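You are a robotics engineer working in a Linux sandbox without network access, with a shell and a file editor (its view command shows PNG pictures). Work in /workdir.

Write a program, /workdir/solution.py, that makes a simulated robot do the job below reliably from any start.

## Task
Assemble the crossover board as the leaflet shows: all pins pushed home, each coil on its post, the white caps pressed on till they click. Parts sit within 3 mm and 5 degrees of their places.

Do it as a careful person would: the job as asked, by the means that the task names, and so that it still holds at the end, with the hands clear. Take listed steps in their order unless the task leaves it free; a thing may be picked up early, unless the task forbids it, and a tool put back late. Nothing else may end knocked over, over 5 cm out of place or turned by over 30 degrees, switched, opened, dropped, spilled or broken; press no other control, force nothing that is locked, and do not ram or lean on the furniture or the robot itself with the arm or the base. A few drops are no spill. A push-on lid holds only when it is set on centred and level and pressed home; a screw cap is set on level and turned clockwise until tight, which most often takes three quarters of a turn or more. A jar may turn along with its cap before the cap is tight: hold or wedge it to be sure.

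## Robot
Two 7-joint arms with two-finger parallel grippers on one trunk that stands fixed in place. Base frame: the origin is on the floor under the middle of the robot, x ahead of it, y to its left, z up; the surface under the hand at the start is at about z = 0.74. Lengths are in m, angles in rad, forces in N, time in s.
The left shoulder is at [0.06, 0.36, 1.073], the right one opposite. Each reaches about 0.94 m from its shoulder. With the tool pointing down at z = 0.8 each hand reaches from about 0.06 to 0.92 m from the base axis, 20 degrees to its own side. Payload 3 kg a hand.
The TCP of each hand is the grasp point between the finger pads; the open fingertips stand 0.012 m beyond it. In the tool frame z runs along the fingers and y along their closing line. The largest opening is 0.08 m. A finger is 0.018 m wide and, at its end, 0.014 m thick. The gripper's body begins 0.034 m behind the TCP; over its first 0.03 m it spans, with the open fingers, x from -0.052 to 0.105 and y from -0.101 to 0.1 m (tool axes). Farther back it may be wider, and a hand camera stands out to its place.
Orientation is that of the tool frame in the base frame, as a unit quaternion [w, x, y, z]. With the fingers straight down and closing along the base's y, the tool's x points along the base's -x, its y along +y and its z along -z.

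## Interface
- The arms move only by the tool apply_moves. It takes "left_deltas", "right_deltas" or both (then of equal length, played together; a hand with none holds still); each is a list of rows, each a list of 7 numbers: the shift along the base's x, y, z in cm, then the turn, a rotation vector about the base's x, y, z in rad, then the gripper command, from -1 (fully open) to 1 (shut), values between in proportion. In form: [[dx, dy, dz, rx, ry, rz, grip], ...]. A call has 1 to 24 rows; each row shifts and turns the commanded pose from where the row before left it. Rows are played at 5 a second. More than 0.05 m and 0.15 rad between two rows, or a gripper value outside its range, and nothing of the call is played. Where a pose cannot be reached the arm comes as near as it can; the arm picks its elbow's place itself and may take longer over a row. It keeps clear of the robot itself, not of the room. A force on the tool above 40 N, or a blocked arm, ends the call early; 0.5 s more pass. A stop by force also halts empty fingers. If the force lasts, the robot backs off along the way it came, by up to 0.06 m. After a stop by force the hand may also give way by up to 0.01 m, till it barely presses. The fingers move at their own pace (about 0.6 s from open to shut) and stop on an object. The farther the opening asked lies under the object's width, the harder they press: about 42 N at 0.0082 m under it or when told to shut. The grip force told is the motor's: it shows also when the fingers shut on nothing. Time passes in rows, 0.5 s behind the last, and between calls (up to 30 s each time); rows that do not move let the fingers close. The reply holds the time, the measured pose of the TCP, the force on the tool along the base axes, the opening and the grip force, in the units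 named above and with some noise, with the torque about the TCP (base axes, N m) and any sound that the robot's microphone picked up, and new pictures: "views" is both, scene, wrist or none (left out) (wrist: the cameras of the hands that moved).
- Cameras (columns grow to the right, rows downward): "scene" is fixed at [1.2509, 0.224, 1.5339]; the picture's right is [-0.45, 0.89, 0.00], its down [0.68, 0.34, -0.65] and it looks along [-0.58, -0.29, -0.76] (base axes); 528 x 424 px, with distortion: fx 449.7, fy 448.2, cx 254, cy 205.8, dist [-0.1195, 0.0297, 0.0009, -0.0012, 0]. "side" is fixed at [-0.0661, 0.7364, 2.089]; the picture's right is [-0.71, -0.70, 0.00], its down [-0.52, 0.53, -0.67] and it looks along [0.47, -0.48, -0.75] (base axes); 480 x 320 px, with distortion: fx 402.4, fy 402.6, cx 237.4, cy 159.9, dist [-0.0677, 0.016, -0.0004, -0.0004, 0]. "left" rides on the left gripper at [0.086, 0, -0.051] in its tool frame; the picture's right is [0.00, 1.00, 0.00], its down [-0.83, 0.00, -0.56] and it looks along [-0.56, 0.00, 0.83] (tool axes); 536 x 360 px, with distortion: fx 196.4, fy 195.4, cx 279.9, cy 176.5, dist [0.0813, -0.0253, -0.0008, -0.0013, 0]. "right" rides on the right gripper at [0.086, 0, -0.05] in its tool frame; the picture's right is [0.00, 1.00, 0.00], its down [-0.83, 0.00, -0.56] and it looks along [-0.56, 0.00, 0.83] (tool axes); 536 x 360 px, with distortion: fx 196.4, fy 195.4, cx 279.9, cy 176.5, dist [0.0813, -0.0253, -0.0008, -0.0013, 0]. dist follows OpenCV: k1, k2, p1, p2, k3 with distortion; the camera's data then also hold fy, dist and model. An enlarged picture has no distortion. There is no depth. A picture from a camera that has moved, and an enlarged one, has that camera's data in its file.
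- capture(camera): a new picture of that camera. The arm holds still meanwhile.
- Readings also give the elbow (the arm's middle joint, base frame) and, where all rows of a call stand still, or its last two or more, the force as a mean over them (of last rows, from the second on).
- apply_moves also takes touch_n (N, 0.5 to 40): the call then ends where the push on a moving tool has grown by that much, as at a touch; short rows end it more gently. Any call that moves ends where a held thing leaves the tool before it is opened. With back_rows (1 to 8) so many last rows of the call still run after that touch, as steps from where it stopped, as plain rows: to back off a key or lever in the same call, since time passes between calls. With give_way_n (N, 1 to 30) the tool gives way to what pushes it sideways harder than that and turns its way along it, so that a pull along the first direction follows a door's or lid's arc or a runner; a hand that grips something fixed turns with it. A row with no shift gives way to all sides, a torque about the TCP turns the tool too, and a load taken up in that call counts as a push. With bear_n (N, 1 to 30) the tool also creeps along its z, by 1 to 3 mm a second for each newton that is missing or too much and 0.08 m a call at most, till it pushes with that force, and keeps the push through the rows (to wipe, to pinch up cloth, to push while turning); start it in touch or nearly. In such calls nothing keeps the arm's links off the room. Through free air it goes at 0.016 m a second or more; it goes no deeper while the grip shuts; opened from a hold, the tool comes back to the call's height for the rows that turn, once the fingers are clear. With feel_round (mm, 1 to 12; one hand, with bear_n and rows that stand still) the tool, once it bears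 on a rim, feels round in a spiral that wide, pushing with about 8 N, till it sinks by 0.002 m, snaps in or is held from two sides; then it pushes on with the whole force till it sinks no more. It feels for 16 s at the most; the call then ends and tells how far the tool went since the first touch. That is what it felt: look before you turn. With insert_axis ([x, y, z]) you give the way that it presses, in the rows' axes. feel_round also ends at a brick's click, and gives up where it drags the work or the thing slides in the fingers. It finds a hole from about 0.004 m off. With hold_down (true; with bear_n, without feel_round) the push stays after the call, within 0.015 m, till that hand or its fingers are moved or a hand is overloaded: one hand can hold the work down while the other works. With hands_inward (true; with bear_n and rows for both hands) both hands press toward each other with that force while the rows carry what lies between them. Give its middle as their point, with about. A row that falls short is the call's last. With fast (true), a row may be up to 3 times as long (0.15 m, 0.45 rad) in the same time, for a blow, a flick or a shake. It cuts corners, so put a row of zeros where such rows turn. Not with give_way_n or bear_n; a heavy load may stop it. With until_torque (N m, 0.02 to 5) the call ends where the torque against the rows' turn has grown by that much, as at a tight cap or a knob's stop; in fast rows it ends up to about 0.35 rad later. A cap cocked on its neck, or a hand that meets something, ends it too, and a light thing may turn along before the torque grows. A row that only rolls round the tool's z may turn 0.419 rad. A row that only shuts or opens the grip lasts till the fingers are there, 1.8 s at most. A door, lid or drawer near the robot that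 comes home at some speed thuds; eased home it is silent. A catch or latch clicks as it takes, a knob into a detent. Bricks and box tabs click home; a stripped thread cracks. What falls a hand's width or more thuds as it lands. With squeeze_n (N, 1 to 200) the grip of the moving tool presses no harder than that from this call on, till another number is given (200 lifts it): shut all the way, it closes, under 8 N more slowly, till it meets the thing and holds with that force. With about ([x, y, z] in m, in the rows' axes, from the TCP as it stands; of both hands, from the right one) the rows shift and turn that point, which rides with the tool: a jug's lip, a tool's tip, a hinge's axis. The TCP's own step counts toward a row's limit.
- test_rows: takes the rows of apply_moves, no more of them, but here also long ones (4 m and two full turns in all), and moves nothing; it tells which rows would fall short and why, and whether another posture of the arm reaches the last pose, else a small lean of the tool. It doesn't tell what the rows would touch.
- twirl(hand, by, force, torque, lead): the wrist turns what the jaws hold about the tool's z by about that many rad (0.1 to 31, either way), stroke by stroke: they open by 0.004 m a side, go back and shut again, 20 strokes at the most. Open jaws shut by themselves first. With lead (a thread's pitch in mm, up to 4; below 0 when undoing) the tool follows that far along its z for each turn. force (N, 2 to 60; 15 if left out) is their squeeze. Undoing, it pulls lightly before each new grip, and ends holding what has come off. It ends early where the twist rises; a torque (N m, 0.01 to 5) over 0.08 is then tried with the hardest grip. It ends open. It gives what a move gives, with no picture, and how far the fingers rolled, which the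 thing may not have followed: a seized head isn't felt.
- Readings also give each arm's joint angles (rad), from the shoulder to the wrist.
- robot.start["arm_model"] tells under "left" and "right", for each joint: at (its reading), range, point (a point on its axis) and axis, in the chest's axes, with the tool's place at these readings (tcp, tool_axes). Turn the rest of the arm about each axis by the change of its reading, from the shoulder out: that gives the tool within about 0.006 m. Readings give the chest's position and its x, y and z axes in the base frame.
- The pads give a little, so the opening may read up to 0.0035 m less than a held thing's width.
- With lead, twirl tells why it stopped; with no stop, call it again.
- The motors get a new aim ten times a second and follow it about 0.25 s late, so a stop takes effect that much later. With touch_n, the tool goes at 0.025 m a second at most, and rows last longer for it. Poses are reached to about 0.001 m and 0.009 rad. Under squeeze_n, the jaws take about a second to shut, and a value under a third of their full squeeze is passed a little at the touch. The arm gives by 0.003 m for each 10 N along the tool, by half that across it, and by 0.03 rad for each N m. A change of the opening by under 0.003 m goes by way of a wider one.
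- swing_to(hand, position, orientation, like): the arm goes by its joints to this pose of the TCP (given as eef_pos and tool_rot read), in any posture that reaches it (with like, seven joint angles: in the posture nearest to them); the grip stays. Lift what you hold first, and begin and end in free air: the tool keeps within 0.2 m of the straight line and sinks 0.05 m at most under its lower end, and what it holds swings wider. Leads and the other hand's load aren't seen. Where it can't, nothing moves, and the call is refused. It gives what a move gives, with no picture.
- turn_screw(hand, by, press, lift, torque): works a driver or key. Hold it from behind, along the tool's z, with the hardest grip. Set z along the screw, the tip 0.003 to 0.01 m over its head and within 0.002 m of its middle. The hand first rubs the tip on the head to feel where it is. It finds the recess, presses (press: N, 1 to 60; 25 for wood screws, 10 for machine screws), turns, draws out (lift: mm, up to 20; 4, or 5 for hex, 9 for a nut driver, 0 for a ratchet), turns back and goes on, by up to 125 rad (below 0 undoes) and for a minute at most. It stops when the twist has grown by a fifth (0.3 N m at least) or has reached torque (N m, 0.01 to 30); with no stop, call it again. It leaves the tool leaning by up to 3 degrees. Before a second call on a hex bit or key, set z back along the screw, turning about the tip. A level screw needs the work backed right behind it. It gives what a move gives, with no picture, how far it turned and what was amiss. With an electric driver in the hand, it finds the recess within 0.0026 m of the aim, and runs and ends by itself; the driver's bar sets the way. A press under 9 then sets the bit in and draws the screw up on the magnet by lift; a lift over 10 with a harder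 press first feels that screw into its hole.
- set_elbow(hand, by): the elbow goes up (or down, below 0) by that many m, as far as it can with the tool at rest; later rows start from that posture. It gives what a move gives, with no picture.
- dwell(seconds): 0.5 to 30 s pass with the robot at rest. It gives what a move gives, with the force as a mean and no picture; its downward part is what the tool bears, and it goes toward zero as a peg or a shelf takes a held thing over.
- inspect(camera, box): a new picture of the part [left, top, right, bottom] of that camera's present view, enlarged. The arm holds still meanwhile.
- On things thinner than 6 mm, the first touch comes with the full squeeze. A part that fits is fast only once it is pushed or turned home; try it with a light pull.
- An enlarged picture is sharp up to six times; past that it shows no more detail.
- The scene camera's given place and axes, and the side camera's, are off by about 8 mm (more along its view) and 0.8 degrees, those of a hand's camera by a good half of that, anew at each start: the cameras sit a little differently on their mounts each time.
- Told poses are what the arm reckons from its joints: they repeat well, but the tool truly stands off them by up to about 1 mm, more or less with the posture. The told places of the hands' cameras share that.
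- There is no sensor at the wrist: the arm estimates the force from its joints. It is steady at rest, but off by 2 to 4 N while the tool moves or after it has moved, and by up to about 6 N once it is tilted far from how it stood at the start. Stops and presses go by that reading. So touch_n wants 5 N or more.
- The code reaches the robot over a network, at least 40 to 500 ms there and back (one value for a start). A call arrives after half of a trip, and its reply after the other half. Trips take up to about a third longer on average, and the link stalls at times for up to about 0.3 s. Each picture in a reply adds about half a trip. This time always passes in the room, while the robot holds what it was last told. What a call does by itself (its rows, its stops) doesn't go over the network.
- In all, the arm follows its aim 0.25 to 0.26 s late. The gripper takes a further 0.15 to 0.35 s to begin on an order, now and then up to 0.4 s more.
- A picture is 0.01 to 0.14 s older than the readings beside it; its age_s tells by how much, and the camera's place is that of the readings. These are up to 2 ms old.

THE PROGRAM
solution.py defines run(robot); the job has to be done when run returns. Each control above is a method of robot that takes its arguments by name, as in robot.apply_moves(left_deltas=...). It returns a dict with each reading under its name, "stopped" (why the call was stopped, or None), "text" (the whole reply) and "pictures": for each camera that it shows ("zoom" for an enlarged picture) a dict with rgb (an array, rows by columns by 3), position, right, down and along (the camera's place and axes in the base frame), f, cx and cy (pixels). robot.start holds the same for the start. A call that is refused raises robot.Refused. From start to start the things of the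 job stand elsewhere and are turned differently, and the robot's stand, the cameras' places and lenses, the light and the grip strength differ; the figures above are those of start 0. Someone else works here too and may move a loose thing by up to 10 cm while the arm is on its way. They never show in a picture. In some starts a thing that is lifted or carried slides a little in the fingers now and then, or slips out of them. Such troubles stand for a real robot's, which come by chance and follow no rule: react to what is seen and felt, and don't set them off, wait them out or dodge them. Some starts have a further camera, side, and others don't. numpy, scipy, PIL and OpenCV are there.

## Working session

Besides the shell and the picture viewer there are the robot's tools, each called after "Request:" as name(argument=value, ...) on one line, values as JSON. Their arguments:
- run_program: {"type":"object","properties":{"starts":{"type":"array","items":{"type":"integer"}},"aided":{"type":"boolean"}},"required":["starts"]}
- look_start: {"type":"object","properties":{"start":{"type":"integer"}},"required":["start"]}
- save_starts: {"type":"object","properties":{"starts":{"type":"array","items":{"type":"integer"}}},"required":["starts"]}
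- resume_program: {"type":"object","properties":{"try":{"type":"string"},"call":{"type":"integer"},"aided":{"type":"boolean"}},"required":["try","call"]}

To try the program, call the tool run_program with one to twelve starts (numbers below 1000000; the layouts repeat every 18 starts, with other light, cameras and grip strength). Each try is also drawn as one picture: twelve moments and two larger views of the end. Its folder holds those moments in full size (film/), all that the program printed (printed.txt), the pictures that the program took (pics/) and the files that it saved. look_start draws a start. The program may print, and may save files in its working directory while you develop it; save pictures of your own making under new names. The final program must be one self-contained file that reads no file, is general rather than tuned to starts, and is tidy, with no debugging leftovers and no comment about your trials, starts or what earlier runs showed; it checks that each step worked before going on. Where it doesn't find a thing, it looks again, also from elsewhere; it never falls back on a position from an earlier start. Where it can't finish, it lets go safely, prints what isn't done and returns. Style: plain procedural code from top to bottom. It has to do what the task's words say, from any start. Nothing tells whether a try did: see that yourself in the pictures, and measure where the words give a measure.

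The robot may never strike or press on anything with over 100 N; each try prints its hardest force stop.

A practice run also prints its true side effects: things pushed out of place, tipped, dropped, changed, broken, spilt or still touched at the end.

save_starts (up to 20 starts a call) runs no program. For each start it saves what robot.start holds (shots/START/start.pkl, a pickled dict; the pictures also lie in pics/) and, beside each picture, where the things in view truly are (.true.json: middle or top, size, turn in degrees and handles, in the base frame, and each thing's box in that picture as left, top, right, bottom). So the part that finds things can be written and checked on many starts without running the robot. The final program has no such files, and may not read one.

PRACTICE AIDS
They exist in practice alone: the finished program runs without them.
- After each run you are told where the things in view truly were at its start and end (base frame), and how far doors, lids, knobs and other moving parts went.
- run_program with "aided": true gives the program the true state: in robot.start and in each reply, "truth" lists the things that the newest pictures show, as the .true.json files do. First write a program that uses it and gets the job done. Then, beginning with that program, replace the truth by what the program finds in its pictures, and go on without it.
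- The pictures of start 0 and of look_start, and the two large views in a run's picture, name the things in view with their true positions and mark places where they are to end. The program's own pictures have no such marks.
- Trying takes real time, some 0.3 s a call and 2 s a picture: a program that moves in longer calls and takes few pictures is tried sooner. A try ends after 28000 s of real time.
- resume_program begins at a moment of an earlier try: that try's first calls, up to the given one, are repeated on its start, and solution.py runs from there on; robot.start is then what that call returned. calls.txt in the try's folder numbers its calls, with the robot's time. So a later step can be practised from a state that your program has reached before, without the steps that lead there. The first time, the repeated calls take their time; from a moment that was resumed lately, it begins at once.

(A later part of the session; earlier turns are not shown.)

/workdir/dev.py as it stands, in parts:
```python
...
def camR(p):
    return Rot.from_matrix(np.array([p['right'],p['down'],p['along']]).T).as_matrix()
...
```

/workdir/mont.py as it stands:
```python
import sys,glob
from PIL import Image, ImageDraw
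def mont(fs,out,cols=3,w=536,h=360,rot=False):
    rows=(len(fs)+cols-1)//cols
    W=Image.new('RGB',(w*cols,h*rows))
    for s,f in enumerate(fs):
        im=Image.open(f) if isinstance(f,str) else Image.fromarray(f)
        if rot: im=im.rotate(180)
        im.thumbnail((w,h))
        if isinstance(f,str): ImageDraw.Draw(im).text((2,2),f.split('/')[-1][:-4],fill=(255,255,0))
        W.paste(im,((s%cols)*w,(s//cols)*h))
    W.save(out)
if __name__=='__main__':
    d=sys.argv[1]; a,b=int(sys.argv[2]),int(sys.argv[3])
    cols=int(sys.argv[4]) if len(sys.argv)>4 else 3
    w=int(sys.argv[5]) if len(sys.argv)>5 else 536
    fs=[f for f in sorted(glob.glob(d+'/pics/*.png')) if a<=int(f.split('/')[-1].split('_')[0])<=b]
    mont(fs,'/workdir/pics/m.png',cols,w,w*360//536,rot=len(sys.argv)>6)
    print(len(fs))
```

```bash
cd /workdir; python3 - <<'EOF'
from dev import *
A=[]
for s in range(18):
    st=pickle.load(open(f'shots/{s}/start.pkl','rb'))
    for h in('left','right'):
        p=st['pictures'][h];R=rot(st[h+'_tool_rot']).as_matrix(); t=np.array(st[h+'_eef_pos'])
        A.append(np.r_[R.T@(p['position']-t)*1000,(R.T@camR(p)).T.ravel()])
A=np.array(A)
for k in(0,1): print(np.round(A[k::2].mean(0),4),np.round(A[k::2].std(0),4))
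EOF
cat > solution.py <<'EOF'
import numpy as np, pickle
from scipy.spatial.transform import Rotation as Rot

def rot(q): return Rot.from_quat([q[1],q[2],q[3],q[0]])
DOWN = Rot.from_matrix([[-1,0,0],[0,1,0],[0,0,-1]])
def ori(yaw,pitch=0,roll=0):
    return Rot.from_euler('z',yaw,degrees=True)*Rot.from_euler('y',pitch,degrees=True)*Rot.from_euler('x',roll,degrees=True)*DOWN
def run(robot):
    st = dict(robot.start)
    log=[]
    cmd={h:(np.array(st[h+'_eef_pos']),rot(st[h+'_tool_rot'])) for h in ('left','right')}
    def g(w): return 1-2*w/0.08
    def move(hand,p,R,grip=-1,step=0.04,still=2,**kw):
        p0,R0=cmd[hand]; p=np.array(p)
        d=np.array(p)-p0; rv=(R*R0.inv()).as_rotvec()
        n=int(max(np.linalg.norm(d)/step,np.linalg.norm(rv)/0.13))+1
        r=robot.apply_moves(**{hand+'_deltas':[list(d*100/n)+list(rv/n)+[grip]]*n+[[0]*6+[grip]]*still},**kw)
        st.update(r); cmd[hand]=(np.array(p),R)
        if r['stopped']: cmd[hand]=(np.array(st[hand+'_eef_pos']),rot(st[hand+'_tool_rot']))
        print(np.round(p,4),'err',np.round((np.array(st[hand+'_eef_pos'])-p)*1000,1),np.round((rot(st[hand+'_tool_rot'])*R.inv()).as_rotvec()*1000),st[hand+'_contact_force'],st[hand+'_finger_gap'],st[hand+'_gripper_force'],r['stopped'],[l for l in r['text'].split('\n') if not l.startswith(('left','right','chest','time'))])
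    def zoom(cam,box,tag=''):
        r=robot.inspect(camera=cam,box=[int(b) for b in box]); log.append((tag,cam,dict(st),r)); 
    def zoomat(cam,P,size,tag):
        p=np.array(st[cam+'_eef_pos']);R=rot(st[cam+'_tool_rot']).as_matrix()
        q=R.T@(np.array(P)-p)-[0.086,0,-0.051]
        c=np.array([[0,1,0],[-.8266,0,-.5629],[-.5629,0,.8266]])@q
        x=c[:2]/c[2]; r2=x@x; x=x*(1+.0813*r2-.0253*r2*r2)
        u,v=x*196+[279.9,176.5]; w=max(size*196/c[2]/2,45); h=w*360/536
        zoom(cam,[max(u-w,0),max(v-h,0),min(u+w,536),min(v+h,360)],tag)
    move('left',[0.5,0.35,1.05],DOWN)
    move('right',[0.66,-0.3,0.9],ori(88))
    for P,w,Q in [((0.721,-0.272),0.011,(0.7376,-0.0955)),((0.771,-0.274),0.015,(0.6917,-0.0469))]:
        move('right',[*P,0.82],ori(88),g(w+0.012))
        move('right',[*P,0.771],ori(88),g(w+0.012),step=0.015)
        zoomat('right',[*P,0.762],0.07,'pre')
        move('right',[*P,0.771],ori(88),1,still=5)
        zoomat('right',[*P,0.762],0.07,'grip')
        move('right',[*P,0.785],ori(88),1,step=0.005)
        move('right',[*P,0.82],ori(88),1,step=0.02)
        zoomat('right',[*P,0.81],0.07,'lift')
        move('left',[0.58,0.0,0.85],ori(-25,-40))
        move('right',[*Q,0.82],ori(90),1)
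        move('right',[*Q,0.781],ori(90),1,step=0.015)
        T=np.array([*Q,0.781])
        for k in range(3):
            move('right',cmd['right'][0]+T-st['right_eef_pos'],ori(90)*rot(st['right_tool_rot']).inv()*cmd['right'][1],1)
            print('   now',np.round((st['right_eef_pos']-T)*1000,1),np.round((rot(st['right_tool_rot'])*ori(90).inv()).as_rotvec()*1000))
        zoomat('right',[*Q,0.765],0.07,'hover')
        zoomat('left',[*Q,0.765],0.07,'hover')
        move('right',cmd['right'][0]-[0,0,0.016],cmd['right'][1],1,step=0.001,touch_n=8)
        zoomat('left',[*Q,0.765],0.07,'hover')
        for k in range(6):
            move('right',cmd['right'][0]-[0,0,0.0015],cmd['right'][1],1,step=0.001)
        zoomat('left',[*Q,0.765],0.07,'hover')
        move('right',cmd['right'][0]+[0,0,0.005],cmd['right'][1],1,step=0.002)
        move('right',cmd['right'][0],cmd['right'][1],g(w+0.012),still=4)
        move('right',[*Q,0.82],ori(90),g(w+0.012))
    pickle.dump(log,open('log.pkl','wb'))
EOF
```

```text
[ 8.62278e+01  8.40000e-02 -5.05614e+01 -8.00000e-04  1.00000e+00
  2.00000e-04 -8.27000e-01 -5.00000e-04 -5.62200e-01 -5.62200e-01
 -6.00000e-04  8.27000e-01] [5.851e-01 7.143e-01 2.229e-01 1.100e-03 0.000e+00 1.200e-03 6.000e-04
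 9.000e-04 9.000e-04 9.000e-04 1.300e-03 6.000e-04]
[ 8.62392e+01 -8.47000e-02 -5.09716e+01 -7.00000e-04  1.00000e+00
  1.00000e-04 -8.26900e-01 -5.00000e-04 -5.62400e-01 -5.62400e-01
 -5.00000e-04  8.26900e-01] [0.4318 0.4921 0.1827 0.001  0.     0.0012 0.0007 0.001  0.001  0.001
 0.0012 0.0007]
```

Request:
run_program(starts=[0], aided=true)

```text
start 0: the program ran to its end; ended at 79 s after 58 calls; force stops 0; side effects: none; picture: runs/005_start0/film.png
truly, at the start (base frame, m): large coil middle [0.831, 0.256, 0.751], turned -77.0 degrees; small coil middle [0.746, 0.33, 0.751], turned -83.0 degrees; medium coil middle [0.741, 0.218, 0.751], turned -68.0 degrees; white resistor middle [0.721, -0.272, 0.76], turned -92.0 degrees; green resistor middle [0.768, -0.35, 0.76], turned -92.0 degrees; white resistor middle [0.718, -0.348, 0.76], turned -92.0 degrees; red capacitor middle [0.871, -0.278, 0.768], turned -92.0 degrees; yellow capacitor middle [0.771, -0.274, 0.765], turned -92.0 degrees; blue capacitor middle [0.868, -0.354, 0.769], turned -92.0 degrees; yellow capacitor middle [0.818, -0.352, 0.765], turned -92.0 degrees; orange connector middle [0.821, -0.276, 0.761], turned -92.0 degrees; coil cap middle [0.587, 0.205, 0.746], turned -94.0 degrees; coil cap middle [0.632, 0.242, 0.746], turned -91.0 degrees; coil cap middle [0.623, 0.294, 0.746], turned -69.0 degrees; kitting block middle [0.795, -0.313, 0.748], turned -92.0 degrees; crossover board middle [0.745, -0.005, 0.764], turned -90.0 degrees
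truly, at the end (base frame, m): large coil middle [0.831, 0.256, 0.751], turned -77.0 degrees; small coil middle [0.746, 0.33, 0.751], turned -83.0 degrees; medium coil middle [0.741, 0.218, 0.751], turned -68.0 degrees; white resistor middle [0.737, -0.095, 0.757], turned -90.0 degrees; green resistor middle [0.768, -0.35, 0.76], turned -92.0 degrees; white resistor middle [0.718, -0.348, 0.76], turned -92.0 degrees; red capacitor middle [0.871, -0.278, 0.768], turned -92.0 degrees; yellow capacitor middle [0.691, -0.046, 0.762], turned -90.0 degrees; blue capacitor middle [0.868, -0.354, 0.769], turned -92.0 degrees; yellow capacitor middle [0.818, -0.352, 0.765], turned -92.0 degrees; orange connector middle [0.821, -0.276, 0.761], turned -92.0 degrees; coil cap middle [0.587, 0.205, 0.746], turned -94.0 degrees; coil cap middle [0.632, 0.242, 0.746], turned -91.0 degrees; coil cap middle [0.623, 0.294, 0.746], turned -69.0 degrees; crossover board middle [0.745, -0.005, 0.764], turned -90.0 degrees; kitting block middle [0.795, -0.313, 0.748], turned -92.0 degrees
] 0.0231 0.0 None []
[ 0.771 -0.274  0.82 ] err [-0.1 -0.8  0.8] [-1. -1.  1.] [-0.7, 1.6, 0.2] 0.0269 0.0 None []
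[ 0.771 -0.274  0.771] err [ 0.3 -0.8  1.1] [-1. -1.  1.] [-0.6, 0.6, -0.9] 0.0269 0.0 None []
[ 0.771 -0.274  0.771] err [ 0.3 -0.8  1.2] [-1. -1.  1.] [-0.8, 0.7, -0.8] 0.0143 42.0 None []
[ 0.771 -0.274  0.785] err [ 0.  -0.8  1.2] [-1. -1.  1.] [-0.5, -0.2, -1.1] 0.0143 42.2 None []
[ 0.771 -0.274  0.82 ] err [ 0.1 -0.7  1. ] [-1. -1.  1.] [0.1, 1.6, -1.3] 0.0143 41.6 None []
[0.58 0.   0.85] err [-0.3 -0.1  0.1] [-0. -0.  1.] [-2.9, 0.7, 0.3] 0.0799 0.1 None []
[ 0.6917 -0.0469  0.82  ] err [ 0.5 -1.2  1.1] [-1. -4.  3.] [-0.5, 0.1, -0.9] 0.0143 41.8 None []
[ 0.6917 -0.0469  0.781 ] err [ 0.5 -0.9  1.4] [-1. -4.  3.] [0.1, 0.0, -0.9] 0.0143 41.9 None []
[ 0.6912 -0.046   0.7796] err [ 0.5 -0.9  1.2] [-4. -7.  6.] [-1.2, 0.2, 0.0] 0.0143 41.7 None []
   now [ 0.   0.  -0.2] [-3. -3.  3.]
[ 0.6912 -0.046   0.7798] err [ 0.5 -1.   1. ] [ 1. -7. -0.] [-0.3, 0.1, 0.1] 0.0143 42.2 None []
   now [ 0.  -0.1 -0.2] [ 6. -0. -6.]
[ 0.6912 -0.0459  0.78  ] err [ 0.5 -1.   0.7] [-4. -1.  3.] [-0.9, -0.1, -0.5] 0.0143 42.0 None []
   now [ 0.   0.  -0.3] [-6.  6.  3.]
[ 0.6912 -0.0459  0.764 ] err [ 0.7 -0.3  7.2] [-4. -1.  3.] [0.7, 1.9, -2.4] 0.0143 42.3 stopped in row 16 (right hand): the force on the tool changed by as much as was asked; the commanded pose now lies on the row's line, as far along as the tool got ["stopped in row 16 (right hand): the force on the tool changed by as much as was asked; the commanded pose now lies on the row's line, as far along as the tool got"]
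[ 0.6919 -0.0462  0.7697] err [0.  0.  1.5] [0. 0. 0.] [-0.3, 1.5, -0.3] 0.0143 42.0 None []
[ 0.6919 -0.0462  0.7682] err [ 0.  -0.1  3. ] [ 1. -4.  0.] [0.8, 2.6, 3.1] 0.0143 42.3 None []
[ 0.6919 -0.0462  0.7667] err [0.  0.  4.2] [ 0. -3.  0.] [-2.0, 0.3, 5.3] 0.0143 42.1 None []
[ 0.6919 -0.0462  0.7652] err [-0.2 -0.3  4.2] [-0. -3. -3.] [-3.3, -0.3, 6.8] 0.0143 42.2 None ['heard: snap']
[ 0.6919 -0.0462  0.7637] err [-0.1 -0.3  5.5] [ 3. -3. -3.] [-4.1, -1.2, 8.9] 0.0143 41.9 None []
[ 0.6919 -0.0462  0.7622] err [-0.2 -0.3  6.9] [ 4. -4.  0.] [-2.5, 0.0, 9.8] 0.0143 41.6 None []
[ 0.6919 -0.0462  0.7672] err [-0.1 -0.3  1.9] [ 1. -1.  0.] [-0.9, 0.7, 0.7] 0.0143 41.8 None []
[ 0.6919 -0.0462  0.7672] err [-0.1 -0.3  1.9] [ 1. -1.  0.] [-0.8, 0.6, 0.5] 0.0275 0.1 None []
[ 0.6917 -0.0469  0.82  ] err [-0.8 -0.5  2. ] [-0. -3.  3.] [-0.5, 0.2, -1.3] 0.0275 0.0 None []
```

```bash
cd /workdir; d=$(ls -d runs/* | tail -1); echo $d; cat $d/printed.txt | cut -c1-260 | head -32; python3 mont.py $d 1 100 3 536 r
```

```text
runs/005_start0
[0.5  0.35 1.05] err [-0.3  0.1  0.4] [ 0. -2.  4.] [0.1, -0.2, 1.0] 0.0799 0.0 None []
[ 0.66 -0.3   0.9 ] err [0.1 0.  0. ] [-0. -3.  1.] [-0.5, 1.1, -1.1] 0.0799 0.1 None []
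[ 0.721 -0.272  0.82 ] err [ 0.2 -0.7 -0.4] [ 0.  3. -2.] [-1.0, 0.9, -1.2] 0.0228 0.0 None []
[ 0.721 -0.272  0.771] err [ 0.1 -0.7  0.3] [ 0.  3. -5.] [0.5, 0.6, -1.3] 0.0228 0.0 None []
[ 0.721 -0.272  0.771] err [ 0.  -0.6  0.3] [ 0.  3. -5.] [0.2, 0.5, -0.9] 0.0102 42.0 None []
[ 0.721 -0.272  0.785] err [-0.1 -0.7  0.7] [ 1.  1. -5.] [0.6, -0.4, -2.4] 0.0102 42.1 None []
[ 0.721 -0.272  0.82 ] err [-0.2 -0.3  0.2] [ 1.  1. -5.] [0.0, 1.2, -1.0] 0.0102 41.8 None []
[0.58 0.   0.85] err [-0.4  0.1  0.1] [-0. -0.  1.] [-2.0, 1.2, 0.9] 0.0799 0.1 None []
[ 0.7376 -0.0955  0.82  ] err [0.2 0.  0.1] [ 0.  0. -3.] [0.2, 1.2, -0.6] 0.0099 42.0 None []
[ 0.7376 -0.0955  0.781 ] err [ 0.3 -0.4  0.5] [-3.  0. -3.] [-0.6, 1.3, 0.1] 0.0099 42.4 None []
[ 0.7373 -0.0951  0.7805] err [ 0.3 -0.8 -0.2] [-6.  0. -6.] [-1.1, 1.3, -0.1] 0.0099 41.8 None []
   now [ 0.  -0.4 -0.7] [-3.  0. -3.]
[ 0.7373 -0.0947  0.7812] err [ 0.1 -0.3 -0. ] [1. 4. 0.] [-0.2, 0.1, -0.9] 0.0099 42.1 None []
   now [-0.2  0.5  0.2] [7. 4. 6.]
[ 0.7375 -0.0952  0.781 ] err [ 0.2 -0.3 -0. ] [-1.  4. -3.] [-0.1, 0.0, -0.2] 0.0099 41.8 None []
   now [0.1 0.  0. ] [-3.  0. -3.]
[ 0.7375 -0.0952  0.765 ] err [0.  0.2 8.6] [ 1.  4. -3.] [-1.1, -0.7, 0.1] 0.0099 41.8 stopped in row 14 (right hand): the force on the tool changed by as much as was asked; the commanded pose now lies on the row's line, as far along as the tool got ["stopped
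[ 0.7375 -0.095   0.7721] err [0.1 0.  1.5] [0. 0. 0.] [-3.0, 0.7, 2.3] 0.0099 41.7 None []
[ 0.7375 -0.095   0.7706] err [0.1 0.  3. ] [0. 0. 0.] [-4.8, 0.1, 5.9] 0.0099 42.0 None []
[ 0.7375 -0.095   0.7691] err [ 0.2 -0.1  4.3] [0. 0. 0.] [-5.4, -0.2, 7.3] 0.0099 42.1 None []
[ 0.7375 -0.095   0.7676] err [ 0.4 -0.2  3.5] [0. 0. 0.] [-4.1, 0.2, 5.7] 0.0099 41.9 None []
[ 0.7375 -0.095   0.7661] err [0.1 0.  3.9] [0. 0. 0.] [-2.8, -1.0, 5.8] 0.0099 42.0 None ['heard: snap']
[ 0.7375 -0.095   0.7646] err [0.1 0.  5.2] [0. 0. 0.] [-4.7, -2.0, 9.7] 0.0099 42.0 None []
[ 0.7375 -0.095   0.7696] err [0.1 0.  0.2] [0. 0. 0.] [0.0, -0.4, 0.1] 0.0099 42.0 None []
[ 0.7375 -0.095   0.7696] err [ 0.7 -1.2  0.2] [0. 0. 0.] [-0.5, -0.8, -0.7] 0.0231 0.1 None []
[ 0.7376 -0.0955  0.82  ] err [ 0.  -0.8  0.2] [ 0.  0. -3.] [-0.8, 0.8, -1.5] 0.0231 0.0 None []
[ 0.771 -0.274  0.82 ] err [-0.1 -0.8  0.8] [-1. -1.  1.] [-0.7, 1.6, 0.2] 0.0269 0.0 None []
[ 0.771 -0.274  0.771] err [ 0.3 -0.8  1.1] [-1. -1.  1.] [-0.6, 0.6, -0.9] 0.0269 0.0 None []
[ 0.771 -0.274  0.771] err [ 0.3 -0.8  1.2] [-1. -1.  1.] [-0.8, 0.7, -0.8] 0.0143 42.0 None []
[ 0.771 -0.274  0.785] err [ 0.  -0.8  1.2] [-1. -1.  1.] [-0.5, -0.2, -1.1] 0.0143 42.2 None []
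[ 0.771 -0.274  0.82 ] err [ 0.1 -0.7  1. ] [-1. -1.  1.] [0.1, 1.6, -1.3] 0.0143 41.6 None []
[0.58 0.   0.85] err [-0.3 -0.1  0.1] [-0. -0.  1.] [-2.9, 0.7, 0.3] 0.0799 0.1 None []
14
```

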